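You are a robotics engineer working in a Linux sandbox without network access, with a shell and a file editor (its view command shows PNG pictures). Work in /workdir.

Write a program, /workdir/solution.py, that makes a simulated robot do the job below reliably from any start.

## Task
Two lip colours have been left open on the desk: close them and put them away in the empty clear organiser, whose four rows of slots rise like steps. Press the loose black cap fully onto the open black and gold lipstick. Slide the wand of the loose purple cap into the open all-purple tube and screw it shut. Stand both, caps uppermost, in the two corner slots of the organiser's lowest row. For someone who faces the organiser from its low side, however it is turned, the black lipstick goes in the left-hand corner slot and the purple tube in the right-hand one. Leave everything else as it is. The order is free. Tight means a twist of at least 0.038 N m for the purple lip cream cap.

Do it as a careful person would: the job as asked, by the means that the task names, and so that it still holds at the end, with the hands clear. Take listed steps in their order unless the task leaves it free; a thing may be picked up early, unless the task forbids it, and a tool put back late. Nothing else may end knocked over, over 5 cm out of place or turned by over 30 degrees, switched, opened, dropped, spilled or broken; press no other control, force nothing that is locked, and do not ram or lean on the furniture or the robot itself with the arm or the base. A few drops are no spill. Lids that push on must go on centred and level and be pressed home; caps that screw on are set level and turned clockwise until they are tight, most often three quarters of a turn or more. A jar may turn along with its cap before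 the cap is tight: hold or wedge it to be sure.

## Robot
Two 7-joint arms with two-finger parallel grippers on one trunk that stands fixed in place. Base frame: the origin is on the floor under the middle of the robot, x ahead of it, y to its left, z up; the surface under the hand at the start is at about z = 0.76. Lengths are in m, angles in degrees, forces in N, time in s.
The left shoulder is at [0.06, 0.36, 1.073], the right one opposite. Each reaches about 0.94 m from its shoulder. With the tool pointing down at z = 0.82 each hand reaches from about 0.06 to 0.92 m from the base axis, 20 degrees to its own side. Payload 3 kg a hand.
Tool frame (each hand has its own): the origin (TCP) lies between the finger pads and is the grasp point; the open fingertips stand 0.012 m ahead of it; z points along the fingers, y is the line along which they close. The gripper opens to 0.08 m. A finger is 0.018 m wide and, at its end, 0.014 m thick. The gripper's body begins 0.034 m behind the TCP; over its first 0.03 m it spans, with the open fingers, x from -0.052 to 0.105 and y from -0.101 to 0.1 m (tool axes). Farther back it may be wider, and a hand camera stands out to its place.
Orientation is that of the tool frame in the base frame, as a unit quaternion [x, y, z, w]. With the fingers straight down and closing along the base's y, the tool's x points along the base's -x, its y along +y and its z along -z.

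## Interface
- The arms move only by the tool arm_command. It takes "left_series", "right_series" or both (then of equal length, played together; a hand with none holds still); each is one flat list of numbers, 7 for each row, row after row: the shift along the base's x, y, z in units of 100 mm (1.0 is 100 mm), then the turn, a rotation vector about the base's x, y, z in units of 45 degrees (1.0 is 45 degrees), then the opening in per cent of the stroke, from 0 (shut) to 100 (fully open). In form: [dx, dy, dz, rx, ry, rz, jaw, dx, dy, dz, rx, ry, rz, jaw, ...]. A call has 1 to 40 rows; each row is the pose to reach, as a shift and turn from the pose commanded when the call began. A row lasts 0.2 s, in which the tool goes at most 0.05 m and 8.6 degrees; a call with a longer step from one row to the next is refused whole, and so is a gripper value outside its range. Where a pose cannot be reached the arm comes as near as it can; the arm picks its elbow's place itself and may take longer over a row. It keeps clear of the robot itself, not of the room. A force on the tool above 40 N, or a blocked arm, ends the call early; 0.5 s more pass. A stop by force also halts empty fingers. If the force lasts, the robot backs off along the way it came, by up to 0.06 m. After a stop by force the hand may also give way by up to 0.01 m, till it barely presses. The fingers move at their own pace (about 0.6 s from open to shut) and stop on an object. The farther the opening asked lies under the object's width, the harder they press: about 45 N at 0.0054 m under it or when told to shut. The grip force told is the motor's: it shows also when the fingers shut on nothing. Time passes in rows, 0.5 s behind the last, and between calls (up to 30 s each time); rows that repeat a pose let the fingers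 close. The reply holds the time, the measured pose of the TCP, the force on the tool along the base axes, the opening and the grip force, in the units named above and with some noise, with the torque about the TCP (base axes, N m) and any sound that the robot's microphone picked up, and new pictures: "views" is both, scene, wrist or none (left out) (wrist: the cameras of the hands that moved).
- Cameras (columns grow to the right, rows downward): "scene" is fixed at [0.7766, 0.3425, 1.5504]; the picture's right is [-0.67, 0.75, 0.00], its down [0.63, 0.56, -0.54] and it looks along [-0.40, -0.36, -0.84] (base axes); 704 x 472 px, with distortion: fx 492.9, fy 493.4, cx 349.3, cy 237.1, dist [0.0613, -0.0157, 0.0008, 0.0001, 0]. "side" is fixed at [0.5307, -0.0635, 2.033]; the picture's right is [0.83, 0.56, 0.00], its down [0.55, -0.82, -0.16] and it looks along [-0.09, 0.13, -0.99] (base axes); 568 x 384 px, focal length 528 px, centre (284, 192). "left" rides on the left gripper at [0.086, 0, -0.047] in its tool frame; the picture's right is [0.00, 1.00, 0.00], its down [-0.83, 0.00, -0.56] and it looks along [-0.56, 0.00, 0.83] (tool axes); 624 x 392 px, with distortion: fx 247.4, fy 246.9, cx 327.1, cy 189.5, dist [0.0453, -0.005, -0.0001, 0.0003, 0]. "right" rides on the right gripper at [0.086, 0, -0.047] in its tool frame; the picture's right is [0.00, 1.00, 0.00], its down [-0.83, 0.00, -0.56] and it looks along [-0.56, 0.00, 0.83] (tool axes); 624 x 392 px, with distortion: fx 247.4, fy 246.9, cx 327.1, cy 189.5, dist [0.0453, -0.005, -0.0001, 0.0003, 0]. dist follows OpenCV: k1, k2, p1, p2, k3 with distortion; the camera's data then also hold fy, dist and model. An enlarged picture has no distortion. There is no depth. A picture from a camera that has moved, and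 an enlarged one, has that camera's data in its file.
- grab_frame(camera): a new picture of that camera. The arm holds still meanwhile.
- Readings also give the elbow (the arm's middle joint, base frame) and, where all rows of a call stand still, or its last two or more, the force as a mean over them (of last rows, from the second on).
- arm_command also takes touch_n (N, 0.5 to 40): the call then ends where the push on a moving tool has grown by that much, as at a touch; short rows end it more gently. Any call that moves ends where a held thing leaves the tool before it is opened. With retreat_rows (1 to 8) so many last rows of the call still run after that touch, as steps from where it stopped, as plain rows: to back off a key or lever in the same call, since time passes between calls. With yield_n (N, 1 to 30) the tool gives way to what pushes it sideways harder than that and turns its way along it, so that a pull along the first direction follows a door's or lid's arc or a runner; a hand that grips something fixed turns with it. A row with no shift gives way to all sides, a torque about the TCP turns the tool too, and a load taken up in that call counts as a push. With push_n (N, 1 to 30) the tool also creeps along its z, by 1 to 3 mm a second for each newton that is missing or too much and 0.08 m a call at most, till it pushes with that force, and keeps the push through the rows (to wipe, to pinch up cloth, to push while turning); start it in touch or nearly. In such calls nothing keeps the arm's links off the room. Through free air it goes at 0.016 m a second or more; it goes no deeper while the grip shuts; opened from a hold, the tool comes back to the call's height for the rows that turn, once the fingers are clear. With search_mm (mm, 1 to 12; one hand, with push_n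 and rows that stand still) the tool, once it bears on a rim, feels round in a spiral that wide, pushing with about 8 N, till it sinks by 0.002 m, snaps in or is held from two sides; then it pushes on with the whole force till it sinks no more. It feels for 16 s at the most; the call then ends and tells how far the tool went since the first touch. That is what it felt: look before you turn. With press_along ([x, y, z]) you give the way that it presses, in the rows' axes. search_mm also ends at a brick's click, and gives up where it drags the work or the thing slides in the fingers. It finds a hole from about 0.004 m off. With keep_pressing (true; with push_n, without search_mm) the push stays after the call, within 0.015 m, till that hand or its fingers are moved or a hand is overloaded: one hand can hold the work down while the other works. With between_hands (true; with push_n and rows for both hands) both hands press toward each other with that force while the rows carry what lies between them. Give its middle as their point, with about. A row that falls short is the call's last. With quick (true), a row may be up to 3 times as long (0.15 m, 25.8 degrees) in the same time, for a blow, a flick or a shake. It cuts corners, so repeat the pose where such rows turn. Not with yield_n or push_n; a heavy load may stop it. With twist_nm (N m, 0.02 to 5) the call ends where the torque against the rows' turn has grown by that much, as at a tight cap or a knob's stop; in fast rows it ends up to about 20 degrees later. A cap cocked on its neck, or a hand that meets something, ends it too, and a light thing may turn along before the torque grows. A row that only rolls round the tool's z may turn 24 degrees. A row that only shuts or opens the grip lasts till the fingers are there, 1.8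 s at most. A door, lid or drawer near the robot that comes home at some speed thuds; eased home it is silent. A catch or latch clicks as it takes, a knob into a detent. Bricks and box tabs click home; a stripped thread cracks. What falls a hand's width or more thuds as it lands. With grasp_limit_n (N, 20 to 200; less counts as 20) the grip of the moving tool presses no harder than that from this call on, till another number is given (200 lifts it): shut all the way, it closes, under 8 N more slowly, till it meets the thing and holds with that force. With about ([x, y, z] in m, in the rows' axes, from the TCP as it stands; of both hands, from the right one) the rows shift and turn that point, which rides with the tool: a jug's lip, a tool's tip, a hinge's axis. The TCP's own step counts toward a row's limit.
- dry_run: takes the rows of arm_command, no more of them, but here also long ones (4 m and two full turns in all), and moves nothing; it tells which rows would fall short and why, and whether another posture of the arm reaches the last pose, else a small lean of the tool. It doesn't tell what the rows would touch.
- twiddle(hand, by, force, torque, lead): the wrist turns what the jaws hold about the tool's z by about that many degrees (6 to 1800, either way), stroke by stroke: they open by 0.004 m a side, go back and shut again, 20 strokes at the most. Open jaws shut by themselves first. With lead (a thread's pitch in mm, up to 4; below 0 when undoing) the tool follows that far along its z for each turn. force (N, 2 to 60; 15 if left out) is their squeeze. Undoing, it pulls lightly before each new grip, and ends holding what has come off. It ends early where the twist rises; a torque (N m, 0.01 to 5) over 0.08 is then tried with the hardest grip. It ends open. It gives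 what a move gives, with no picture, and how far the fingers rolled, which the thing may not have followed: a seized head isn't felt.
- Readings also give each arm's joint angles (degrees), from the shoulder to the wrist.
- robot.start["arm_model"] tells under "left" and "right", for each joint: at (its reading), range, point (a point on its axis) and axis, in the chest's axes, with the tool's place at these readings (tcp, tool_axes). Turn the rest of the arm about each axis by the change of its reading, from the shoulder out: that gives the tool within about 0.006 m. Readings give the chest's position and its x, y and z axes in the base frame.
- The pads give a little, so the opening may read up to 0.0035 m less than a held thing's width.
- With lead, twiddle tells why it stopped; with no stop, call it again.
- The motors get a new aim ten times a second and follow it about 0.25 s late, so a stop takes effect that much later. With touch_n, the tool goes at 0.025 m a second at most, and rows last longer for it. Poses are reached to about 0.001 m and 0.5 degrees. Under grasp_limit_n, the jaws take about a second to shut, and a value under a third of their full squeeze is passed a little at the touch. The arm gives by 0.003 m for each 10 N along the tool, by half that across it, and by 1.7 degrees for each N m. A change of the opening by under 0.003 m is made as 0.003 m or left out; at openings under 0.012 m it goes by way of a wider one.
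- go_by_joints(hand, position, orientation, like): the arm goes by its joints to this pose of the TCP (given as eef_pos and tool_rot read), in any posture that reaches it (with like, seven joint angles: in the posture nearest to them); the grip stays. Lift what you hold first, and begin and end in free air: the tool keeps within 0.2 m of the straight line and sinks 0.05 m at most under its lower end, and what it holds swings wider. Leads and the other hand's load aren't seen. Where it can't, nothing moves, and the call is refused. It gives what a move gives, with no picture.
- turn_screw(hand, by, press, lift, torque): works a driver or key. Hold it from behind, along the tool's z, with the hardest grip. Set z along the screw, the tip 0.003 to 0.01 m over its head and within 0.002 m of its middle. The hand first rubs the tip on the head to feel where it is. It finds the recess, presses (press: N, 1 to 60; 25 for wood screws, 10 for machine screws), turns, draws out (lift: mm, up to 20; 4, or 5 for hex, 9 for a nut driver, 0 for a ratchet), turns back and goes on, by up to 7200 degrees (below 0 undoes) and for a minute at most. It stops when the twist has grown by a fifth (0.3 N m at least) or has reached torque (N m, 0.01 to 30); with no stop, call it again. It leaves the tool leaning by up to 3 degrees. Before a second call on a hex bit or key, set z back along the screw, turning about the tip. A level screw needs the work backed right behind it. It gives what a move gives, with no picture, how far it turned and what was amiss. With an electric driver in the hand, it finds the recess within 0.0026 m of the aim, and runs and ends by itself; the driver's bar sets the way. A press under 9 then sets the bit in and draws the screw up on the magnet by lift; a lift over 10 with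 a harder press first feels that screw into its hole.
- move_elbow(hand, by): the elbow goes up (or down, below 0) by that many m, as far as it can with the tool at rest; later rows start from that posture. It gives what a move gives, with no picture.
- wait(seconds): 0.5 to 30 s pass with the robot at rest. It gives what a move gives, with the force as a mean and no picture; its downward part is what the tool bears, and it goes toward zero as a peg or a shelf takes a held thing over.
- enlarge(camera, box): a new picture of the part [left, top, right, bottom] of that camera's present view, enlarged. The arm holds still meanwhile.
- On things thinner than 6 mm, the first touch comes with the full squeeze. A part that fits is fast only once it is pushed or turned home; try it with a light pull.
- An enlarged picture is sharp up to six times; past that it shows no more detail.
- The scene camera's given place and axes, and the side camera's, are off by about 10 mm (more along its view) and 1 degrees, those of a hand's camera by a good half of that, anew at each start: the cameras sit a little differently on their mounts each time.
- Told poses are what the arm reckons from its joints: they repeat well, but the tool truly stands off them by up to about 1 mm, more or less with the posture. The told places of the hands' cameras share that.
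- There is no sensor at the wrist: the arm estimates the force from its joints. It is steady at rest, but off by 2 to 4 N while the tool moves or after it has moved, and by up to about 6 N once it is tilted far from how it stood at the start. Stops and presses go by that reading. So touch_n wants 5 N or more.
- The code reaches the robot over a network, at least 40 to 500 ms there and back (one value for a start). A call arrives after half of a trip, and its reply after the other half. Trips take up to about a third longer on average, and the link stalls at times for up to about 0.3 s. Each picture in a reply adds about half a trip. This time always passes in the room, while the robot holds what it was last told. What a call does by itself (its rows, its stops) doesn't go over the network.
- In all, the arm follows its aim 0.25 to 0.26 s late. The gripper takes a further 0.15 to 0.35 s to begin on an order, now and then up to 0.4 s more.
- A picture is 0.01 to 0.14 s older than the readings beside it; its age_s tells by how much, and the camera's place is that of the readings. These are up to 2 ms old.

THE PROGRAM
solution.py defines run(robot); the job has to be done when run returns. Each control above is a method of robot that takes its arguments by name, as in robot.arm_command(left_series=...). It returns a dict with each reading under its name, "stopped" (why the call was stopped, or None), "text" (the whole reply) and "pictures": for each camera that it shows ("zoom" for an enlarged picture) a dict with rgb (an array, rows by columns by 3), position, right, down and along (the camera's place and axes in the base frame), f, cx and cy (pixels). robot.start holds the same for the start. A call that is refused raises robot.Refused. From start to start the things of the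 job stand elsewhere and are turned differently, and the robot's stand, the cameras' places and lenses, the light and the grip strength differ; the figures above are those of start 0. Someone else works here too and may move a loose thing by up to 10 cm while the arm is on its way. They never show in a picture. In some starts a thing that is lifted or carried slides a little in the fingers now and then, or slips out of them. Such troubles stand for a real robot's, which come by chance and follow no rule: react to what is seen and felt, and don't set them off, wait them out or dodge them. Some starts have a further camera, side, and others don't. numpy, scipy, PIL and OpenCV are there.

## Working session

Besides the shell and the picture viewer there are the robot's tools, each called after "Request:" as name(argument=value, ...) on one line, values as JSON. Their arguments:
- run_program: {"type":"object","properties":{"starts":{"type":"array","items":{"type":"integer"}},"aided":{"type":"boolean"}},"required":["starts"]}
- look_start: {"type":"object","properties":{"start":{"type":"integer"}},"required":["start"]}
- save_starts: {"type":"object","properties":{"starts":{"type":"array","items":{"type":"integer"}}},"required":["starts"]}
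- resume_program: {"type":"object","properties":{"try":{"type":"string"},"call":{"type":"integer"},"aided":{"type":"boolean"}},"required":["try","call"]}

Start 0 reads:
time: 0.0
left_eef_pos: [0.5358, 0.2299, 1.0805]
left_tool_rot: [0.0, 1.0, 0.0, 0.0]
left_force: [0.0, 0.0, 0.0]
left_ft_torque: [0.0, 0.0, 0.0]
left_finger_gap: 0.0799
left_grip_force: 0.1
left_joint angles: [8.6, -9.7, 6.4, 128.2, 1.2, 61.4, 14.3]
left_elbow: [0.0861, 0.347, 1.3979]
right_eef_pos: [0.5328, -0.2043, 1.0667]
right_tool_rot: [0.001, 1.0, 0.001, 0.001]
right_force: [0.0, 0.0, 0.0]
right_ft_torque: [0.0, 0.0, 0.0]
right_finger_gap: 0.0799
right_grip_force: 0.1
right_joint angles: [12.7, -8.2, 5.3, 128.7, 1.0, 59.4, 17.6]
right_elbow: [0.094, -0.345, 1.3969]
chest position: [0.0001, -0.0001, 1.0731]
chest axes: [[1.0, -0.0002, 0.0], [0.0002, 1.0, 0.0], [0.0, 0.0, 1.0]]
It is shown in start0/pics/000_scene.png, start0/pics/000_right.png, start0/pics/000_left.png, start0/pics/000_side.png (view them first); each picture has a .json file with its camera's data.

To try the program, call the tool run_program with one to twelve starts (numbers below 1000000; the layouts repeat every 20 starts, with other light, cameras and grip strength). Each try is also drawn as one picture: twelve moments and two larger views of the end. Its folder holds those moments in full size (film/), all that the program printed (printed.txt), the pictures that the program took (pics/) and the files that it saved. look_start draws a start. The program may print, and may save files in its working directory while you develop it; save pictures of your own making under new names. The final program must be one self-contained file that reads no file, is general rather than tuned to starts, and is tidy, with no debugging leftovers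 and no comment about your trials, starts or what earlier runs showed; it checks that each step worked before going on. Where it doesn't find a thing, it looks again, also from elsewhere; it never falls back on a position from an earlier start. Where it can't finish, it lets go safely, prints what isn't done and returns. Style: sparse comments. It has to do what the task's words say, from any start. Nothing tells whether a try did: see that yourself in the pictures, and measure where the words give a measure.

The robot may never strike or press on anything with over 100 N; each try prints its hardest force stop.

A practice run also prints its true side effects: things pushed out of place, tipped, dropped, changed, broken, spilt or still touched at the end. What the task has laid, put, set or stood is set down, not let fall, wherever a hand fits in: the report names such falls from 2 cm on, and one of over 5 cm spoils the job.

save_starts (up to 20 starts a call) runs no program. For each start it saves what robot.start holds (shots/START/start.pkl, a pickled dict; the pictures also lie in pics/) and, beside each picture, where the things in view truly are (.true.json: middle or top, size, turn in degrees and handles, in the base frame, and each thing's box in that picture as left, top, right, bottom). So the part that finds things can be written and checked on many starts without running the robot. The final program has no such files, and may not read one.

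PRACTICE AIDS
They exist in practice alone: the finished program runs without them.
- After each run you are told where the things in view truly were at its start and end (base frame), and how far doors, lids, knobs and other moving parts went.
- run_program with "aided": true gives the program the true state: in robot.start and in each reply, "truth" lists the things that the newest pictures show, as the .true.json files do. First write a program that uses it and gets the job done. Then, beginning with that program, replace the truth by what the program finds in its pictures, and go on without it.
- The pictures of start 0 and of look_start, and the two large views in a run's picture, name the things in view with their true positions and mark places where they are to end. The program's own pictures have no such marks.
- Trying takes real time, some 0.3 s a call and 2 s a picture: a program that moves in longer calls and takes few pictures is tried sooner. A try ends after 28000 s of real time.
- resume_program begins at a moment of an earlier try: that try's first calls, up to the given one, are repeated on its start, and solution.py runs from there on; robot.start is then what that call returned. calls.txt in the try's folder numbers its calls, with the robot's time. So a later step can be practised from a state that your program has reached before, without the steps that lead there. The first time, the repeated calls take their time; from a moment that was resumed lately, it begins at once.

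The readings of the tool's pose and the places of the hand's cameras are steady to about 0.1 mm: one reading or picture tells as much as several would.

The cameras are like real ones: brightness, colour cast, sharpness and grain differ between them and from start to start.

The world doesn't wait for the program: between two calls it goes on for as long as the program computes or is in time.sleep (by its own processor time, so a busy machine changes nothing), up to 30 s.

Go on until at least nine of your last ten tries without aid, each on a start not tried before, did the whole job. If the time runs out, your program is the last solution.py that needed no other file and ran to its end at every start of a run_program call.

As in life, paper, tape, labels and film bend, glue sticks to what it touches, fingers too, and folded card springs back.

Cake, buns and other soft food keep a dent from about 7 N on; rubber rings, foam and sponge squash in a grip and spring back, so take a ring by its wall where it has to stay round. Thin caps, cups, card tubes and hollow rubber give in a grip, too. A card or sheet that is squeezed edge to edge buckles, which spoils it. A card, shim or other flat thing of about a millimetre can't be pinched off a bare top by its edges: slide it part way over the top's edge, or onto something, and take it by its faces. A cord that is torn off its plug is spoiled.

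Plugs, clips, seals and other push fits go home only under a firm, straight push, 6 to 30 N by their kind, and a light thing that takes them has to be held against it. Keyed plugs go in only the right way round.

```bash
cd /workdir; ls -laR . | head -50; cat start0/pics/*.json; nproc; free -g; python3 -c "import numpy, scipy, cv2, PIL; print(numpy.__version__, scipy.__version__, cv2.__version__, PIL.__version__)"; python3 --version
```

```text
.:
total 16
drwxr-xr-x  4 agent agent 4096 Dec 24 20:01 .
drwxr-xr-x 22 root  root  4096 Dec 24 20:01 ..
drwxr-xr-x  2 agent agent 4096 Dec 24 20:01 pics
drwxr-xr-x  3 agent agent 4096 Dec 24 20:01 start0

./pics:
total 8
drwxr-xr-x 2 agent agent 4096 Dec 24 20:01 .
drwxr-xr-x 4 agent agent 4096 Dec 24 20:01 ..

./start0:
total 12
drwxr-xr-x 3 agent agent 4096 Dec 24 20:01 .
drwxr-xr-x 4 agent agent 4096 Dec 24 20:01 ..
drwxr-xr-x 2 agent agent 4096 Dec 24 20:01 pics

./start0/pics:
total 1432
drwxr-xr-x 2 agent agent   4096 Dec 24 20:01 .
drwxr-xr-x 3 agent agent   4096 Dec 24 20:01 ..
-rw-r--r-- 1 agent agent    268 Jan  1  1970 000_left.json
-rw-r--r-- 1 agent agent 316640 Jan  1  1970 000_left.png
-rw-r--r-- 1 agent agent    273 Jan  1  1970 000_right.json
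-rw-r--r-- 1 agent agent 361063 Jan  1  1970 000_right.png
-rw-r--r-- 1 agent agent    275 Jan  1  1970 000_scene.json
-rw-r--r-- 1 agent agent 453013 Jan  1  1970 000_scene.png
-rw-r--r-- 1 agent agent    196 Jan  1  1970 000_side.json
-rw-r--r-- 1 agent agent 301240 Jan  1  1970 000_side.png
{"position": [0.4487, 0.2303, 1.1285], "right": [0.0013, 1.0, 0.0009], "down": [0.826, -0.0016, 0.5637], "along": [0.5637, 0.0, -0.826], "f": 247.4, "cx": 327.1, "cy": 189.5, "fy": 246.9, "dist": [0.0453, -0.005, -0.0001, 0.0003, 0], "model": "radial", "age_s": 0.039}{"position": [0.4475, -0.203, 1.1144], "right": [0.0028, 1.0, 0.0034], "down": [0.8256, -0.0043, 0.5641], "along": [0.5641, 0.0013, -0.8256], "f": 247.4, "cx": 327.1, "cy": 189.5, "fy": 246.9, "dist": [0.0453, -0.005, -0.0001, 0.0003, 0], "model": "radial", "age_s": 0.042}{"position": [0.7766, 0.3425, 1.5504], "right": [-0.667, 0.7451, 0.0], "down": [0.6266, 0.5609, -0.5412], "along": [-0.4032, -0.3609, -0.8409], "f": 492.9, "cx": 349.3, "cy": 237.1, "fy": 493.4, "dist": [0.0613, -0.0157, 0.0008, 0.0001, 0], "model": "radial", "age_s": 0.032}{"position": [0.5307, -0.0635, 2.033], "right": [0.8293, 0.5589, 0.0], "down": [0.5516, -0.8185, -0.1606], "along": [-0.0897, 0.1331, -0.987], "f": 527.5, "cx": 284.0, "cy": 192.0, "age_s": 0.043}2
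               total        used        free      shared  buff/cache   available
Mem:               3           0           3           0           0           3
Swap:              0           0           0
2.3.5 1.16.1 4.12.0 12.3.0
Python 3.13.15
```

View /workdir/start0/pics/000_scene.png

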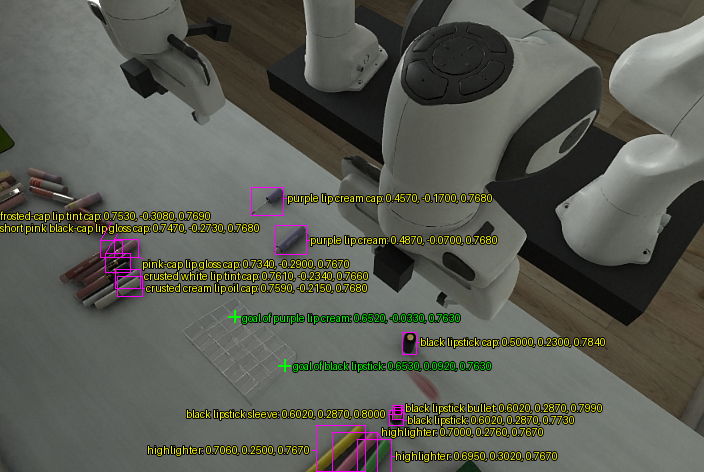

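View /workdir/start0/pics/000_right.png

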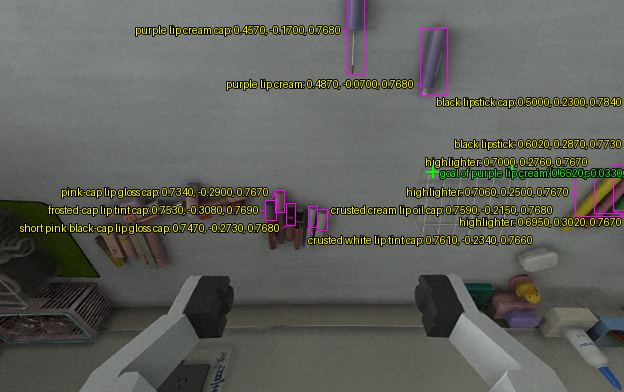

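View /workdir/start0/pics/000_left.png

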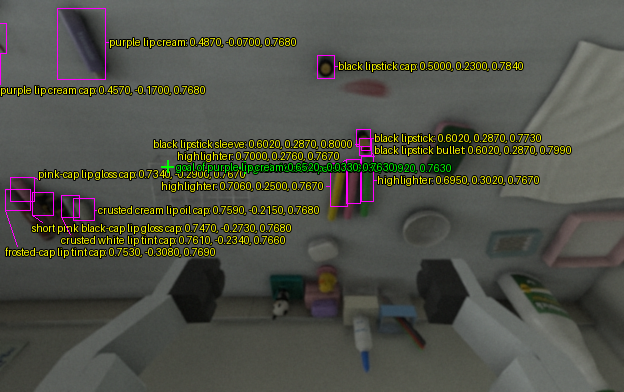

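View /workdir/start0/pics/000_side.png

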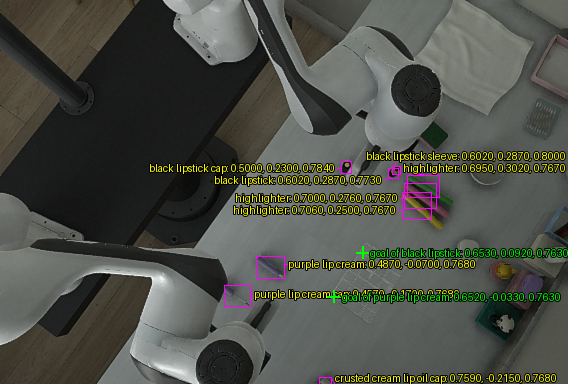

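Request:
save_starts(starts=[0,1,2,3,4,5,6,7,8,9,10,11,12,13,14,15,16,17,18,19])

```text
shots/0: start.pkl, pics/000_scene.true.json, pics/000_right.true.json, pics/000_left.true.json, pics/000_side.true.json
shots/1: start.pkl, pics/000_scene.true.json, pics/000_right.true.json, pics/000_left.true.json, pics/000_side.true.json
shots/2: start.pkl, pics/000_scene.true.json, pics/000_right.true.json, pics/000_left.true.json, pics/000_side.true.json
shots/3: start.pkl, pics/000_scene.true.json, pics/000_right.true.json, pics/000_left.true.json, pics/000_side.true.json
shots/4: start.pkl, pics/000_scene.true.json, pics/000_right.true.json, pics/000_left.true.json, pics/000_side.true.json
shots/5: start.pkl, pics/000_scene.true.json, pics/000_right.true.json, pics/000_left.true.json, pics/000_side.true.json
shots/6: start.pkl, pics/000_scene.true.json, pics/000_right.true.json, pics/000_left.true.json, pics/000_side.true.json
shots/7: start.pkl, pics/000_scene.true.json, pics/000_right.true.json, pics/000_left.true.json, pics/000_side.true.json
shots/8: start.pkl, pics/000_scene.true.json, pics/000_right.true.json, pics/000_left.true.json, pics/000_side.true.json
shots/9: start.pkl, pics/000_scene.true.json, pics/000_right.true.json, pics/000_left.true.json, pics/000_side.true.json
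shots/10: start.pkl, pics/000_scene.true.json, pics/000_right.true.json, pics/000_left.true.json, pics/000_side.true.json
shots/11: start.pkl, pics/000_scene.true.json, pics/000_right.true.json, pics/000_left.true.json, pics/000_side.true.json
shots/12: start.pkl, pics/000_scene.true.json, pics/000_right.true.json, pics/000_left.true.json, pics/000_side.true.json
shots/13: start.pkl, pics/000_scene.true.json, pics/000_right.true.json, pics/000_left.true.json, pics/000_side.true.json
shots/14: start.pkl, pics/000_scene.true.json, pics/000_right.true.json, pics/000_left.true.json, pics/000_side.true.json
shots/15: start.pkl, pics/000_scene.true.json, pics/000_right.true.json, pics/000_left.true.json, pics/000_side.true.json
shots/16: start.pkl, pics/000_scene.true.json, pics/000_right.true.json, pics/000_left.true.json, pics/000_side.true.json
shots/17: start.pkl, pics/000_scene.true.json, pics/000_right.true.json, pics/000_left.true.json, pics/000_side.true.json
shots/18: start.pkl, pics/000_scene.true.json, pics/000_right.true.json, pics/000_left.true.json, pics/000_side.true.json
shots/19: start.pkl, pics/000_scene.true.json, pics/000_right.true.json, pics/000_left.true.json, pics/000_side.true.json
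```

```bash
cd /workdir; ls shots/0 shots/0/pics; cat shots/0/pics/000_scene.true.json; echo; python3 -c "
import pickle
d=pickle.load(open('shots/0/start.pkl','rb'))
for k,v in d.items():
    if k!='pictures': print(k, repr(v)[:3000])
for k,v in d['pictures'].items():
    print(k,{a:(b if a!='rgb' else b.shape) for a,b in v.items()})
"
```

```text
shots/0:
pics
start.pkl

shots/0/pics:
000_left.json
000_left.png
000_left.true.json
000_right.json
000_right.png
000_right.true.json
000_scene.json
000_scene.png
000_scene.true.json
000_side.json
000_side.png
000_side.true.json
{"time_s": 0.0, "things": [{"name": "black lipstick", "centre": [0.602, 0.287, 0.773], "size": [0.02, 0.02, 0.027], "yaw": 72.0, "tilt": 0, "foot_top_z": [0.76, 0.787], "box": [389, 410, 403, 425]}, {"name": "front row first slot", "top": [0.653, 0.092, 0.763], "size": [0.023, 0.023], "yaw": -90.0}, {"name": "purple lip cream", "centre": [0.487, -0.07, 0.768], "size": [0.017, 0.017, 0.074], "yaw": -90.0, "tilt": 90, "foot_top_z": [0.757, 0.78], "box": [275, 225, 306, 254]}, {"name": "front row sixth slot", "top": [0.652, -0.033, 0.763], "size": [0.023, 0.023], "yaw": -90.0}, {"name": "black lipstick sleeve", "centre": [0.602, 0.287, 0.8], "moves": "turns", "axis": [0.0, 0.0, 1.0], "pivot": [0.602, 0.287, 0.787], "now": -0.0, "shut_open": [0.0, 360.0], "box": [392, 405, 403, 419]}, {"name": "black lipstick cap", "centre": [0.5, 0.23, 0.784], "size": [0.02, 0.02, 0.048], "yaw": -90.0, "tilt": 0, "foot_top_z": [0.76, 0.808], "box": [402, 332, 416, 354]}, {"name": "black lipstick bullet", "centre": [0.602, 0.287, 0.799], "moves": "slides", "axis": [0.0, 0.0, 1.0], "now": -0.0, "shut_open": [0.0, 0.011], "box": [394, 407, 401, 414]}, {"name": "purple lip cream cap", "centre": [0.457, -0.17, 0.768], "size":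 [0.017, 0.017, 0.082], "yaw": -90.0, "tilt": 90, "foot_top_z": [0.76, 0.777], "box": [251, 187, 283, 215]}, {"name": "highlighter", "centre": [0.7, 0.276, 0.767], "size": [0.015, 0.015, 0.113], "yaw": 87.0, "tilt": 90, "foot_top_z": [0.757, 0.778], "box": [332, 432, 377, 476]}, {"name": "highlighter", "centre": [0.706, 0.25, 0.767], "size": [0.015, 0.015, 0.113], "yaw": 82.0, "tilt": 90, "foot_top_z": [0.757, 0.778], "box": [316, 425, 365, 471]}, {"name": "highlighter", "centre": [0.695, 0.302, 0.767], "size": [0.015, 0.015, 0.113], "yaw": 92.0, "tilt": 90, "foot_top_z": [0.757, 0.778], "box": [357, 439, 391, 476]}, {"name": "pink-cap lip gloss cap", "centre": [0.734, -0.29, 0.767], "size": [0.014, 0.014, 0.099], "yaw": 86.0, "tilt": 90, "foot_top_z": [0.76, 0.774], "box": [114, 239, 138, 257]}, {"name": "short pink black-cap lip gloss cap", "centre": [0.747, -0.273, 0.768], "size": [0.016, 0.016, 0.069], "yaw": 83.0, "tilt": 90, "foot_top_z": [0.76, 0.776], "box": [105, 253, 130, 272]}, {"name": "crusted white lip tint cap", "centre": [0.761, -0.234, 0.766], "size": [0.013, 0.012, 0.084], "yaw": 82.0, "tilt": 90, "foot_top_z": [0.76, 0.772], "box": [115, 269, 140, 288]}, {"name": "crusted cream lip oil cap", "centre": [0.759, -0.215, 0.768], "size": [0.016, 0.016, 0.064], "yaw": 81.0, "tilt": 90, "foot_top_z": [0.76, 0.776], "box": [117, 276, 142, 296]}, {"name": "frosted-cap lip tint cap", "centre": [0.753, -0.308, 0.769], "size": [0.017, 0.017, 0.092], "yaw": 86.0, "tilt": 90, "foot_top_z": [0.76, 0.777], "box": [100, 240, 122, 257]}]}
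stopped None
text 'time: 0.0\nleft_eef_pos: [0.5358, 0.2299, 1.0805]\nleft_tool_rot: [0.0, 1.0, 0.0, 0.0]\nleft_force: [0.0, 0.0, 0.0]\nleft_ft_torque: [0.0, 0.0, 0.0]\nleft_finger_gap: 0.0799\nleft_grip_force: 0.1\nleft_joint angles: [8.6, -9.7, 6.4, 128.2, 1.2, 61.4, 14.3]\nleft_elbow: [0.0861, 0.347, 1.3979]\nright_eef_pos: [0.5328, -0.2043, 1.0667]\nright_tool_rot: [0.001, 1.0, 0.001, 0.001]\nright_force: [0.0, 0.0, 0.0]\nright_ft_torque: [0.0, 0.0, 0.0]\nright_finger_gap: 0.0799\nright_grip_force: 0.1\nright_joint angles: [12.7, -8.2, 5.3, 128.7, 1.0, 59.4, 17.6]\nright_elbow: [0.094, -0.345, 1.3969]\nchest position: [0.0001, -0.0001, 1.0731]\nchest axes: [[1.0, -0.0002, 0.0], [0.0002, 1.0, 0.0], [0.0, 0.0, 1.0]]'
time 0.0
left_eef_pos [0.5358, 0.2299, 1.0805]
left_tool_rot [0.0, 1.0, 0.0, 0.0]
left_force [0.0, 0.0, 0.0]
left_ft_torque [0.0, 0.0, 0.0]
left_finger_gap 0.0799
left_grip_force 0.1
left_joint angles [8.6, -9.7, 6.4, 128.2, 1.2, 61.4, 14.3]
left_elbow [0.0861, 0.347, 1.3979]
right_eef_pos [0.5328, -0.2043, 1.0667]
right_tool_rot [0.001, 1.0, 0.001, 0.001]
right_force [0.0, 0.0, 0.0]
right_ft_torque [0.0, 0.0, 0.0]
right_finger_gap 0.0799
right_grip_force 0.1
right_joint angles [12.7, -8.2, 5.3, 128.7, 1.0, 59.4, 17.6]
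right_elbow [0.094, -0.345, 1.3969]
chest position [0.0001, -0.0001, 1.0731]
chest axes [[1.0, -0.0002, 0.0], [0.0002, 1.0, 0.0], [0.0, 0.0, 1.0]]
arm_model {'left': {'at': [8.62, -9.72, 6.38, 128.21, 1.23, 61.42, 14.32], 'range': [[-164.0, 164.0], [-99.0, 99.0], [-164.0, 164.0], [6.0, 174.0], [-164.0, 164.0], [-33.0, 179.0], [-209.0, 119.0]], 'point': [[0.06, 0.36, 0.0], [0.06, 0.36, 0.0], [0.0073, 0.368, 0.3115], [0.0858, 0.3468, 0.3253], [0.4504, 0.2519, 0.2143], [0.4504, 0.2519, 0.2143], [0.5357, 0.2301, 0.1073]], 'axis': [[0.0, 0.0, -1.0], [0.15, 0.9887, 0.0], [0.1669, -0.0253, -0.9857], [0.2573, 0.9661, 0.0188], [-0.8511, 0.2174, 0.4779], [0.2475, 0.9689, -0.0001], [-0.0005, 0.0002, 1.0]], 'slides': [False, False, False, False, False, False, False], 'tcp': [0.5357, 0.2301, 0.0073], 'tool_axes': [[-1.0, 0.0001, -0.0005], [0.0001, 1.0, -0.0002], [0.0005, -0.0002, -1.0]]}, 'right': {'at': [12.74, -8.18, 5.3, 128.66, 0.98, 59.38, 17.58], 'range': [[-164.0, 164.0], [-99.0, 99.0], [-164.0, 164.0], [6.0, 174.0], [-164.0, 164.0], [-33.0, 179.0], [-209.0, 119.0]], 'point': [[0.06, -0.36, 0.0], [0.06, -0.36, 0.0], [0.0162, -0.3699, 0.3128], [0.0938, -0.3446, 0.3245], [0.4488, -0.231, 0.2005], [0.4488, -0.231, 0.2005], [0.5328, -0.2044, 0.0937]], 'axis': [[0.0, 0.0, 1.0], [-0.2206, 0.9754, 0.0], [-0.1387, -0.0314, 0.9898], [-0.3087, 0.9511, -0.0131], [0.8214, 0.2596, -0.5078], [-0.3005, 0.9538, 0.0016], [0.0012, 0.0021, -1.0]], 'slides': [False, False, False, False, False, False, False], 'tcp': [0.533, -0.2042, -0.0063], 'tool_axes': [[-1.0, 0.0017, -0.0012], [0.0017, 1.0, 0.0021], [0.0012, 0.0021, -1.0]]}}
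scene {'position': array([0.7766, 0.3425, 1.5504]), 'right': array([-0.667 ,  0.7451,  0.    ]), 'down': array([ 0.6266,  0.5609, -0.5412]), 'along': array([-0.4032, -0.3609, -0.8409]), 'f': 492.9, 'cx': 349.3, 'cy': 237.1, 'fy': 493.4, 'dist': array([ 0.0613, -0.0157,  0.0008,  0.0001,  0.    ]), 'model': 'radial', 'age_s': 0.032, 'rgb': (472, 704, 3)}
right {'position': array([ 0.4475, -0.203 ,  1.1144]), 'right': array([0.0028, 1.    , 0.0034]), 'down': array([ 0.8256, -0.0043,  0.5641]), 'along': array([ 0.5641,  0.0013, -0.8256]), 'f': 247.4, 'cx': 327.1, 'cy': 189.5, 'fy': 246.9, 'dist': array([ 0.0453, -0.005 , -0.0001,  0.0003,  0.    ]), 'model': 'radial', 'age_s': 0.042, 'rgb': (392, 624, 3)}
left {'position': array([0.4487, 0.2303, 1.1285]), 'right': array([1.3e-03, 1.0e+00, 9.0e-04]), 'down': array([ 0.826 , -0.0016,  0.5637]), 'along': array([ 0.5637,  0.    , -0.826 ]), 'f': 247.4, 'cx': 327.1, 'cy': 189.5, 'fy': 246.9, 'dist': array([ 0.0453, -0.005 , -0.0001,  0.0003,  0.    ]), 'model': 'radial', 'age_s': 0.039, 'rgb': (392, 624, 3)}
side {'position': array([ 0.5307, -0.0635,  2.033 ]), 'right': array([0.8293, 0.5589, 0.    ]), 'down': array([ 0.5516, -0.8185, -0.1606]), 'along': array([-0.0897,  0.1331, -0.987 ]), 'f': 527.5, 'cx': 284.0, 'cy': 192.0, 'age_s': 0.043, 'rgb': (384, 568, 3)}
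```

```bash
cd /workdir; mkdir -p dev; cat > dev/summ.py <<'E'
import pickle, json, glob, os
names=['black lipstick','black lipstick cap','purple lip cream','purple lip cream cap','front row first slot','front row sixth slot','black lipstick bullet']
for s in range(20):
    d=pickle.load(open(f'shots/{s}/start.pkl','rb'))
    T={}
    for f in glob.glob(f'shots/{s}/pics/*.true.json'):
        for t in json.load(open(f))['things']:
            T.setdefault(t['name'],t)
    print(s, list(d['pictures']), 'L',d['left_eef_pos'],'R',d['right_eef_pos'],'scene',d['pictures']['scene']['position'], 'chest', d['chest position'])
    for n in names:
        t=T.get(n)
        if t: print('    ',n, t.get('centre',t.get('top')), t.get('size'), t.get('yaw'), t.get('tilt'), t.get('foot_top_z'), t.get('now',''))
        else: print('    ',n,'MISSING')
    print('     others', [n for n in T if n not in names])
E
python3 dev/summ.py
```

```text
0 ['scene', 'right', 'left', 'side'] L [0.5358, 0.2299, 1.0805] R [0.5328, -0.2043, 1.0667] scene [0.7766 0.3425 1.5504] chest [0.0001, -0.0001, 1.0731]
     black lipstick [0.602, 0.287, 0.773] [0.02, 0.02, 0.027] 72.0 0 [0.76, 0.787] 
     black lipstick cap [0.5, 0.23, 0.784] [0.02, 0.02, 0.048] -90.0 0 [0.76, 0.808] 
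     purple lip cream [0.487, -0.07, 0.768] [0.017, 0.017, 0.074] -90.0 90 [0.757, 0.78] 
     purple lip cream cap [0.457, -0.17, 0.768] [0.017, 0.017, 0.082] -90.0 90 [0.76, 0.777] 
     front row first slot [0.653, 0.092, 0.763] [0.023, 0.023] -90.0 None None 
     front row sixth slot [0.652, -0.033, 0.763] [0.023, 0.023] -90.0 None None 
     black lipstick bullet [0.602, 0.287, 0.799] None None None None -0.0
     others ['black lipstick sleeve', 'highlighter', 'pink-cap lip gloss cap', 'short pink black-cap lip gloss cap', 'crusted white lip tint cap', 'crusted cream lip oil cap', 'frosted-cap lip tint cap']
1 ['scene', 'right', 'left', 'side'] L [0.6178, 0.2846, 1.031] R [0.531, -0.2316, 1.0672] scene [ 0.8257 -0.4125  1.4272] chest [0.0, 0.0001, 1.0731]
     black lipstick [0.548, 0.164, 0.773] [0.02, 0.02, 0.027] -66.0 0 [0.76, 0.787] 
     black lipstick cap [0.45, 0.18, 0.784] [0.02, 0.02, 0.048] -90.0 0 [0.76, 0.808] 
     purple lip cream [0.437, -0.12, 0.768] [0.017, 0.017, 0.074] -90.0 90 [0.757, 0.78] 
     purple lip cream cap MISSING
     front row first slot [0.603, 0.043, 0.763] [0.023, 0.023] -90.0 None None 
     front row sixth slot [0.603, -0.082, 0.763] [0.023, 0.023] -90.0 None None 
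     black lipstick bullet [0.548, 0.164, 0.799] None None None None -0.0
     others ['highlighter', 'black lipstick sleeve', 'sponge', 'green highlighter cap', 'pink highlighter cap', 'yellow highlighter cap', 'small white dish', 'white earphone case lid']
2 ['scene', 'right', 'left', 'side'] L [0.5957, 0.3375, 0.992] R [0.5347, -0.1327, 1.0625] scene [0.9333 0.3315 1.4676] chest [-0.0, -0.0, 1.0729]
     black lipstick [0.613, 0.146, 0.773] [0.02, 0.02, 0.027] 16.0 0 [0.76, 0.787] 
     black lipstick cap [0.55, 0.28, 0.784] [0.02, 0.02, 0.048] -90.0 0 [0.76, 0.808] 
     purple lip cream [0.537, -0.02, 0.768] [0.017, 0.017, 0.074] -90.0 90 [0.757, 0.78] 
     purple lip cream cap [0.507, -0.12, 0.768] [0.017, 0.017, 0.082] -90.0 90 [0.76, 0.777] 
     front row first slot [0.703, 0.143, 0.763] [0.023, 0.023] -90.0 None None 
     front row sixth slot [0.703, 0.018, 0.763] [0.023, 0.023] -90.0 None None 
     black lipstick bullet [0.613, 0.146, 0.799] None None None None -0.0
     others ['highlighter', 'sponge', 'black lipstick sleeve', 'green highlighter cap', 'pink highlighter cap', 'yellow highlighter cap', 'small white dish']
3 ['scene', 'right', 'left', 'side'] L [0.5477, 0.2875, 1.0569] R [0.5093, -0.232, 1.021] scene [ 0.6219 -0.6044  1.2797] chest [0.0, -0.0, 1.0731]
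     black lipstick [0.664, 0.184, 0.773] [0.02, 0.02, 0.027] 133.0 0 [0.76, 0.787] 
     black lipstick cap [0.55, 0.23, 0.784] [0.02, 0.02, 0.048] -90.0 0 [0.76, 0.808] 
     purple lip cream [0.537, -0.07, 0.768] [0.017, 0.017, 0.074] -90.0 90 [0.757, 0.78] 
     purple lip cream cap [0.507, -0.17, 0.768] [0.017, 0.017, 0.082] -90.0 90 [0.76, 0.777] 
     front row first slot [0.703, 0.093, 0.763] [0.023, 0.023] -90.0 None None 
     front row sixth slot [0.703, -0.032, 0.763] [0.023, 0.023] -90.0 None None 
     black lipstick bullet [0.664, 0.184, 0.799] None None None None -0.0
     others ['black lipstick sleeve', 'sponge', 'highlighter', 'pink-cap lip gloss cap', 'flower-cap lip gloss cap', 'frosted-cap lip tint cap', 'short pink black-cap lip gloss cap']
4 ['scene', 'right', 'left', 'side'] L [0.4968, 0.2085, 1.064] R [0.5923, -0.2712, 0.9993] scene [ 0.9665 -0.0679  1.4984] chest [0.0001, 0.0002, 1.0729]
     black lipstick [0.593, 0.252, 0.773] [0.02, 0.02, 0.027] 131.0 0 [0.76, 0.787] 
     black lipstick cap [0.55, 0.23, 0.784] [0.02, 0.02, 0.048] -90.0 0 [0.76, 0.808] 
     purple lip cream [0.537, -0.07, 0.768] [0.017, 0.017, 0.074] -90.0 90 [0.757, 0.78] 
     purple lip cream cap [0.507, -0.17, 0.768] [0.017, 0.017, 0.082] -90.0 90 [0.76, 0.777] 
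     front row first slot [0.703, 0.093, 0.763] [0.023, 0.023] -90.0 None None 
     front row sixth slot [0.703, -0.032, 0.763] [0.023, 0.023] -90.0 None None 
     black lipstick bullet [0.593, 0.252, 0.799] None None None None -0.0
     others ['black lipstick sleeve', 'pink-cap lip gloss cap', 'flower-cap lip gloss cap', 'frosted-cap lip tint cap', 'short pink black-cap lip gloss cap', 'long red black-cap lip gloss cap', 'crusted white lip tint cap', 'coral and pink lip tint', 'flower-cap lip gloss']
5 ['scene', 'right', 'left', 'side'] L [0.5093, 0.3232, 0.9998] R [0.5194, -0.1405, 1.0749] scene [0.8961 0.3504 1.4459] chest [-0.0001, -0.0, 1.0729]
     black lipstick [0.404, 0.213, 0.773] [0.02, 0.02, 0.027] 80.0 0 [0.76, 0.787] 
     black lipstick cap [0.5, 0.28, 0.784] [0.02, 0.02, 0.048] -90.0 0 [0.76, 0.808] 
     purple lip cream [0.487, -0.02, 0.768] [0.017, 0.017, 0.074] -90.0 90 [0.757, 0.78] 
     purple lip cream cap [0.457, -0.12, 0.768] [0.017, 0.017, 0.082] -90.0 90 [0.76, 0.777] 
     front row first slot [0.653, 0.142, 0.763] [0.023, 0.023] -90.0 None None 
     front row sixth slot [0.653, 0.017, 0.763] [0.023, 0.023] -90.0 None None 
     black lipstick bullet [0.404, 0.213, 0.799] None None None None -0.0
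     others ['black lipstick sleeve', 'sponge', 'highlighter', 'green highlighter cap', 'pink highlighter cap', 'yellow highlighter cap', 'pink-cap lip gloss cap']
6 ['scene', 'right', 'left', 'side'] L [0.5818, 0.2711, 1.0204] R [0.6099, -0.168, 1.0679] scene [ 0.1234 -0.5567  1.3921] chest [-0.0, -0.0001, 1.073]
     black lipstick [0.349, 0.114, 0.773] [0.02, 0.02, 0.027] -45.0 0 [0.76, 0.787] 
     black lipstick cap [0.45, 0.23, 0.784] [0.02, 0.02, 0.048] -90.0 0 [0.76, 0.808] 
     purple lip cream [0.437, -0.07, 0.768] [0.017, 0.017, 0.074] -90.0 90 [0.757, 0.78] 
     purple lip cream cap MISSING
     front row first slot [0.603, 0.092, 0.763] [0.023, 0.023] -90.0 None None 
     front row sixth slot [0.602, -0.033, 0.763] [0.023, 0.023] -90.0 None None 
     black lipstick bullet MISSING
     others ['highlighter', 'green highlighter cap', 'pink highlighter cap', 'yellow highlighter cap', 'sponge', 'crusted cream lip oil cap', 'crusted white lip tint cap', 'long red black-cap lip gloss cap', 'short pink black-cap lip gloss cap']
7 ['scene', 'right', 'left', 'side'] L [0.509, 0.2908, 1.0394] R [0.6187, -0.304, 0.9937] scene [0.8983 0.4915 1.3423] chest [0.0002, -0.0, 1.0729]
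     black lipstick [0.495, 0.061, 0.773] [0.02, 0.02, 0.027] 17.0 0 [0.76, 0.787] 
     black lipstick cap [0.55, 0.23, 0.784] [0.02, 0.02, 0.048] -90.0 0 [0.76, 0.808] 
     purple lip cream [0.537, -0.07, 0.768] [0.017, 0.017, 0.074] -90.0 90 [0.757, 0.78] 
     purple lip cream cap [0.507, -0.17, 0.768] [0.017, 0.017, 0.082] -90.0 90 [0.76, 0.777] 
     front row first slot [0.703, 0.093, 0.763] [0.023, 0.023] -90.0 None None 
     front row sixth slot [0.703, -0.032, 0.763] [0.023, 0.023] -90.0 None None 
     black lipstick bullet MISSING
     others ['flower-cap lip gloss cap', 'pink-cap lip gloss cap', 'frosted-cap lip tint cap', 'short pink black-cap lip gloss cap', 'coral and pink lip tint', 'pale pink lemon-print lip gloss cap', 'flower-cap lip gloss', 'long red black-cap lip gloss cap', 'crusted white lip tint cap', 'pink-cap lip gloss']
8 ['scene', 'right', 'left', 'side'] L [0.5481, 0.3607, 1.074] R [0.5382, -0.1353, 0.9866] scene [0.8733 0.5107 1.4278] chest [-0.0001, -0.0002, 1.0731]
     black lipstick [0.657, 0.317, 0.773] [0.02, 0.02, 0.027] 4.0 0 [0.76, 0.787] 
     black lipstick cap [0.55, 0.23, 0.784] [0.02, 0.02, 0.048] -90.0 0 [0.76, 0.808] 
     purple lip cream [0.537, -0.07, 0.768] [0.017, 0.017, 0.074] -90.0 90 [0.757, 0.78] 
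     purple lip cream cap [0.507, -0.17, 0.768] [0.017, 0.017, 0.082] -90.0 90 [0.76, 0.777] 
     front row first slot [0.703, 0.092, 0.763] [0.023, 0.023] -90.0 None None 
     front row sixth slot [0.702, -0.033, 0.763] [0.023, 0.023] -90.0 None None 
     black lipstick bullet [0.657, 0.317, 0.799] None None None None -0.0
     others ['black lipstick sleeve', 'sponge', 'clear lipstick organiser', 'pink-cap lip gloss cap', 'crusted cream lip oil cap', 'crusted white lip tint cap', 'short pink black-cap lip gloss cap', 'long red black-cap lip gloss cap', 'highlighter']
9 ['scene', 'right', 'left', 'side'] L [0.5015, 0.3438, 1.061] R [0.6354, -0.1249, 1.0683] scene [0.9006 0.2338 1.5114] chest [0.0, -0.0001, 1.073]
     black lipstick [0.579, 0.31, 0.773] [0.02, 0.02, 0.027] 2.0 0 [0.76, 0.787] 
     black lipstick cap [0.5, 0.23, 0.784] [0.02, 0.02, 0.048] -90.0 0 [0.76, 0.808] 
     purple lip cream [0.487, -0.07, 0.768] [0.017, 0.017, 0.074] -90.0 90 [0.757, 0.78] 
     purple lip cream cap MISSING
     front row first slot [0.653, 0.093, 0.763] [0.023, 0.023] -90.0 None None 
     front row sixth slot [0.653, -0.032, 0.763] [0.023, 0.023] -90.0 None None 
     black lipstick bullet [0.579, 0.31, 0.799] None None None None -0.0
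     others ['black lipstick sleeve', 'sponge', 'clear lipstick organiser', 'crusted cream lip oil cap', 'crusted white lip tint cap', 'long red black-cap lip gloss cap', 'short pink black-cap lip gloss cap', 'highlighter', 'crusted cream lip oil', 'pink-cap lip gloss cap']
10 ['scene', 'right', 'left', 'side'] L [0.5652, 0.3057, 1.0152] R [0.5535, -0.1893, 1.0423] scene [0.1978 0.5275 1.4784] chest [0.0, -0.0001, 1.0728]
     black lipstick [0.559, 0.142, 0.773] [0.02, 0.02, 0.027] 27.0 0 [0.76, 0.787] 
     black lipstick cap [0.45, 0.23, 0.784] [0.02, 0.02, 0.048] -90.0 0 [0.76, 0.808] 
     purple lip cream [0.437, -0.07, 0.768] [0.017, 0.017, 0.074] -90.0 90 [0.757, 0.78] 
     purple lip cream cap MISSING
     front row first slot [0.603, 0.092, 0.763] [0.023, 0.023] -90.0 None None 
     front row sixth slot [0.602, -0.033, 0.763] [0.023, 0.023] -90.0 None None 
     black lipstick bullet [0.559, 0.142, 0.799] None None None None -0.0
     others ['highlighter', 'sponge', 'black lipstick sleeve', 'green highlighter cap', 'pink highlighter cap', 'yellow highlighter cap', 'pink-cap lip gloss cap', 'crusted cream lip oil cap']
11 ['scene', 'right', 'left', 'side'] L [0.5096, 0.2079, 1.005] R [0.5937, -0.2894, 1.055] scene [0.7016 0.4534 1.5068] chest [-0.0001, -0.0002, 1.073]
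     black lipstick [0.439, 0.253, 0.773] [0.02, 0.02, 0.027] 173.0 0 [0.76, 0.787] 
     black lipstick cap [0.5, 0.23, 0.784] [0.02, 0.02, 0.048] -90.0 0 [0.76, 0.808] 
     purple lip cream [0.487, -0.07, 0.768] [0.017, 0.017, 0.074] -90.0 90 [0.757, 0.78] 
     purple lip cream cap MISSING
     front row first slot [0.653, 0.093, 0.763] [0.023, 0.023] -90.0 None None 
     front row sixth slot [0.653, -0.032, 0.763] [0.023, 0.023] -90.0 None None 
     black lipstick bullet [0.439, 0.253, 0.799] None None None None -0.0
     others ['black lipstick sleeve', 'highlighter', 'pink-cap lip gloss cap', 'flower-cap lip gloss cap', 'frosted-cap lip tint cap', 'short pink black-cap lip gloss cap', 'long red black-cap lip gloss cap', 'coral and pink lip tint']
12 ['scene', 'right', 'left', 'side'] L [0.6003, 0.3336, 1.0937] R [0.6019, -0.0992, 1.075] scene [0.8841 0.3016 1.5103] chest [0.0, -0.0, 1.0729]
     black lipstick [0.416, 0.193, 0.773] [0.02, 0.02, 0.027] 34.0 0 [0.76, 0.787] 
     black lipstick cap [0.5, 0.28, 0.784] [0.02, 0.02, 0.048] -90.0 0 [0.76, 0.808] 
     purple lip cream [0.487, -0.02, 0.768] [0.017, 0.017, 0.074] -90.0 90 [0.757, 0.78] 
     purple lip cream cap [0.457, -0.12, 0.768] [0.017, 0.017, 0.082] -90.0 90 [0.76, 0.777] 
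     front row first slot [0.653, 0.142, 0.763] [0.023, 0.023] -90.0 None None 
     front row sixth slot [0.653, 0.017, 0.763] [0.023, 0.023] -90.0 None None 
     black lipstick bullet MISSING
     others ['highlighter', 'crusted cream lip oil cap', 'sponge', 'crusted white lip tint cap', 'pink-cap lip gloss cap', 'clear lipstick organiser', 'long red black-cap lip gloss cap', 'short pink black-cap lip gloss cap']
13 ['scene', 'right', 'left', 'side'] L [0.5817, 0.2919, 1.0932] R [0.5433, -0.2085, 1.054] scene [0.1497 0.682  1.3298] chest [0.0, -0.0, 1.073]
     black lipstick [0.412, 0.046, 0.773] [0.02, 0.02, 0.027] -135.0 0 [0.76, 0.787] 
     black lipstick cap [0.45, 0.23, 0.784] [0.02, 0.02, 0.048] -90.0 0 [0.76, 0.808] 
     purple lip cream [0.437, -0.07, 0.768] [0.017, 0.017, 0.074] -90.0 90 [0.757, 0.78] 
     purple lip cream cap [0.407, -0.17, 0.768] [0.017, 0.017, 0.082] -90.0 90 [0.76, 0.777] 
     front row first slot [0.603, 0.093, 0.763] [0.023, 0.023] -90.0 None None 
     front row sixth slot [0.603, -0.032, 0.763] [0.023, 0.023] -90.0 None None 
     black lipstick bullet MISSING
     others ['pink-cap lip gloss cap', 'short pink black-cap lip gloss cap', 'crusted cream lip oil cap', 'crusted white lip tint cap', 'long red black-cap lip gloss cap', 'frosted-cap lip tint cap', 'highlighter', 'flower-cap lip gloss cap']
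14 ['scene', 'right', 'left', 'side'] L [0.5912, 0.247, 1.0863] R [0.5791, -0.2381, 1.0103] scene [0.1621 0.5474 1.3315] chest [-0.0001, 0.0001, 1.0729]
     black lipstick [0.566, 0.081, 0.773] [0.02, 0.02, 0.027] -161.0 0 [0.76, 0.787] 
     black lipstick cap [0.55, 0.23, 0.784] [0.02, 0.02, 0.048] -90.0 0 [0.76, 0.808] 
     purple lip cream [0.537, -0.07, 0.768] [0.017, 0.017, 0.074] -90.0 90 [0.757, 0.78] 
     purple lip cream cap [0.507, -0.17, 0.768] [0.017, 0.017, 0.082] -90.0 90 [0.76, 0.777] 
     front row first slot [0.703, 0.092, 0.763] [0.023, 0.023] -90.0 None None 
     front row sixth slot [0.702, -0.033, 0.763] [0.023, 0.023] -90.0 None None 
     black lipstick bullet [0.566, 0.081, 0.799] None None None None -0.0
     others ['pink-cap lip gloss cap', 'short pink black-cap lip gloss cap', 'flower-cap lip gloss cap', 'frosted-cap lip tint cap', 'crusted white lip tint cap', 'long red black-cap lip gloss cap', 'crusted cream lip oil cap', 'black lipstick sleeve', 'coral and pink lip tint']
15 ['scene', 'right', 'left', 'side'] L [0.5975, 0.3054, 1.0674] R [0.5465, -0.1879, 1.0747] scene [ 0.1273 -0.5024  1.3171] chest [0.0, -0.0001, 1.0731]
     black lipstick [0.566, 0.187, 0.773] [0.02, 0.02, 0.027] -34.0 0 [0.76, 0.787] 
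     black lipstick cap [0.5, 0.28, 0.784] [0.02, 0.02, 0.048] -90.0 0 [0.76, 0.808] 
     purple lip cream [0.487, -0.02, 0.768] [0.017, 0.017, 0.074] -90.0 90 [0.757, 0.78] 
     purple lip cream cap [0.457, -0.12, 0.768] [0.017, 0.017, 0.082] -90.0 90 [0.76, 0.777] 
     front row first slot [0.653, 0.142, 0.763] [0.023, 0.023] -90.0 None None 
     front row sixth slot [0.653, 0.017, 0.763] [0.023, 0.023] -90.0 None None 
     black lipstick bullet [0.566, 0.187, 0.799] None None None None -0.0
     others ['black lipstick sleeve', 'highlighter', 'pink highlighter cap', 'green highlighter cap', 'sponge', 'yellow highlighter cap', 'pink-cap lip gloss cap']
16 ['scene', 'right', 'left', 'side'] L [0.5738, 0.2966, 1.0151] R [0.5237, -0.1619, 1.0596] scene [ 0.8384 -0.3861  1.4325] chest [-0.0001, 0.0, 1.0731]
     black lipstick [0.453, 0.246, 0.773] [0.02, 0.02, 0.027] -169.0 0 [0.76, 0.787] 
     black lipstick cap [0.5, 0.23, 0.784] [0.02, 0.02, 0.048] -90.0 0 [0.76, 0.808] 
     purple lip cream [0.487, -0.07, 0.768] [0.017, 0.017, 0.074] -90.0 90 [0.757, 0.78] 
     purple lip cream cap [0.457, -0.17, 0.768] [0.017, 0.017, 0.082] -90.0 90 [0.76, 0.777] 
     front row first slot [0.653, 0.092, 0.763] [0.023, 0.023] -90.0 None None 
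     front row sixth slot [0.652, -0.033, 0.763] [0.023, 0.023] -90.0 None None 
     black lipstick bullet MISSING
     others ['black lipstick sleeve', 'highlighter', 'sponge', 'green highlighter cap', 'pink highlighter cap', 'yellow highlighter cap', 'small white dish', 'pink-cap lip gloss cap']
17 ['scene', 'right', 'left', 'side'] L [0.549, 0.1525, 1.0183] R [0.6344, -0.247, 0.9876] scene [0.3224 0.6143 1.3483] chest [0.0001, -0.0, 1.0729]
     black lipstick [0.457, 0.202, 0.773] [0.02, 0.02, 0.027] 82.0 0 [0.76, 0.787] 
     black lipstick cap [0.5, 0.18, 0.784] [0.02, 0.02, 0.048] -90.0 0 [0.76, 0.808] 
     purple lip cream [0.487, -0.12, 0.768] [0.017, 0.017, 0.074] -90.0 90 [0.757, 0.78] 
     purple lip cream cap MISSING
     front row first slot [0.653, 0.042, 0.763] [0.023, 0.023] -90.0 None None 
     front row sixth slot [0.652, -0.083, 0.763] [0.023, 0.023] -90.0 None None 
     black lipstick bullet [0.457, 0.202, 0.799] None None None None -0.0
     others ['black lipstick sleeve', 'crusted cream lip oil cap', 'crusted white lip tint cap', 'pink-cap lip gloss cap', 'short pink black-cap lip gloss cap', 'long red black-cap lip gloss cap', 'frosted-cap lip tint cap', 'crusted cream lip oil', 'short pink black-cap lip gloss', 'pink-cap lip gloss']
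18 ['scene', 'right', 'left', 'side'] L [0.6161, 0.1867, 1.0677] R [0.5086, -0.1871, 1.0333] scene [0.2563 0.561  1.3781] chest [0.0001, 0.0002, 1.073]
     black lipstick [0.429, 0.051, 0.773] [0.02, 0.02, 0.027] -176.0 0 [0.76, 0.787] 
     black lipstick cap [0.5, 0.18, 0.784] [0.02, 0.02, 0.048] -90.0 0 [0.76, 0.808] 
     purple lip cream [0.487, -0.12, 0.768] [0.017, 0.017, 0.074] -90.0 90 [0.757, 0.78] 
     purple lip cream cap [0.457, -0.22, 0.768] [0.017, 0.017, 0.082] -90.0 90 [0.76, 0.777] 
     front row first slot [0.653, 0.042, 0.763] [0.023, 0.023] -90.0 None None 
     front row sixth slot [0.652, -0.083, 0.763] [0.023, 0.023] -90.0 None None 
     black lipstick bullet [0.429, 0.051, 0.799] None None None None -0.0
     others ['highlighter', 'pink highlighter cap', 'yellow highlighter cap', 'green highlighter cap', 'black lipstick sleeve', 'sponge', 'clear lipstick organiser']
19 ['scene', 'right', 'left', 'side'] L [0.5934, 0.2212, 1.0092] R [0.4819, -0.2085, 1.0022] scene [ 0.724  -0.3974  1.4996] chest [0.0001, -0.0, 1.0729]
     black lipstick [0.553, 0.279, 0.773] [0.02, 0.02, 0.027] 37.0 0 [0.76, 0.787] 
     black lipstick cap [0.5, 0.23, 0.784] [0.02, 0.02, 0.048] -90.0 0 [0.76, 0.808] 
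     purple lip cream [0.487, -0.07, 0.768] [0.017, 0.017, 0.074] -90.0 90 [0.757, 0.78] 
     purple lip cream cap [0.457, -0.17, 0.768] [0.017, 0.017, 0.082] -90.0 90 [0.76, 0.777] 
     front row first slot [0.653, 0.092, 0.763] [0.023, 0.023] -90.0 None None 
     front row sixth slot [0.652, -0.033, 0.763] [0.023, 0.023] -90.0 None None 
     black lipstick bullet [0.553, 0.279, 0.799] None None None None -0.0
     others ['black lipstick sleeve', 'highlighter', 'yellow highlighter cap', 'pink highlighter cap', 'green highlighter cap', 'sponge', 'clear lipstick organiser']
```

```bash
cd /workdir; cat > dev/mont.py <<'E'
import sys, cv2, numpy as np
def mont(files, cols, out, scale=1.0):
    ims=[cv2.imread(f) for f in files]
    h=max(i.shape[0] for i in ims); w=max(i.shape[1] for i in ims)
    rows=(len(ims)+cols-1)//cols
    M=np.zeros((rows*h,cols*w,3),np.uint8)
    for k,i in enumerate(ims):
        r,c=divmod(k,cols); M[r*h:r*h+i.shape[0],c*w:c*w+i.shape[1]]=i
        cv2.putText(M,files[k][-34:],(c*w+4,r*h+14),0,0.45,(0,255,255),1)
    if scale!=1: M=cv2.resize(M,None,fx=scale,fy=scale,interpolation=cv2.INTER_AREA if scale<1 else cv2.INTER_CUBIC)
    cv2.imwrite(out,M)
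if __name__=='__main__':
    mont(sys.argv[4:],int(sys.argv[2]),sys.argv[1],float(sys.argv[3]))
E
python3 dev/mont.py pics/m_scene_a.png 2 1 shots/{0,1,2,3,4,6}/pics/000_scene.png; grep -h -o '{"name": "clear lipstick organiser[^}]*}' shots/*/pics/*.true.json | head
```

```text
{"name": "clear lipstick organiser", "centre": [0.69, 0.08, 0.791], "size": [0.152, 0.102, 0.063], "yaw": -90.0, "tilt": 0, "foot_top_z": [0.76, 0.823], "box": [99, 118, 230, 197]}
{"name": "clear lipstick organiser", "centre": [0.69, 0.08, 0.791], "size": [0.152, 0.102, 0.063], "yaw": -90.0, "tilt": 0, "foot_top_z": [0.76, 0.823], "box": [386, 118, 507, 199]}
{"name": "clear lipstick organiser", "centre": [0.69, 0.08, 0.791], "size": [0.152, 0.102, 0.063], "yaw": -90.0, "tilt": 0, "foot_top_z": [0.76, 0.823], "box": [215, 344, 360, 476]}
{"name": "clear lipstick organiser", "centre": [0.69, 0.08, 0.791], "size": [0.152, 0.102, 0.063], "yaw": -90.0, "tilt": 0, "foot_top_z": [0.76, 0.823], "box": [216, 73, 292, 143]}
{"name": "clear lipstick organiser", "centre": [0.69, -0.02, 0.791], "size": [0.152, 0.102, 0.063], "yaw": -90.0, "tilt": 0, "foot_top_z": [0.76, 0.823], "box": [96, 113, 240, 200]}
{"name": "clear lipstick organiser", "centre": [0.69, -0.02, 0.791], "size": [0.152, 0.102, 0.063], "yaw": -90.0, "tilt": 0, "foot_top_z": [0.76, 0.823], "box": [377, 188, 494, 267]}
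{"name": "clear lipstick organiser", "centre": [0.69, -0.02, 0.791], "size": [0.152, 0.102, 0.063], "yaw": -90.0, "tilt": 0, "foot_top_z": [0.76, 0.823], "box": [127, 243, 251, 357]}
{"name": "clear lipstick organiser", "centre": [0.69, -0.02, 0.791], "size": [0.152, 0.102, 0.063], "yaw": -90.0, "tilt": 0, "foot_top_z": [0.76, 0.823], "box": [173, 64, 256, 144]}
{"name": "clear lipstick organiser", "centre": [0.69, 0.03, 0.791], "size": [0.152, 0.102, 0.063], "yaw": -90.0, "tilt": 0, "foot_top_z": [0.76, 0.823], "box": [102, 148, 254, 242]}
{"name": "clear lipstick organiser", "centre": [0.69, 0.03, 0.791], "size": [0.152, 0.102, 0.063], "yaw": -90.0, "tilt": 0, "foot_top_z": [0.76, 0.823], "box": [424, 219, 561, 302]}
```

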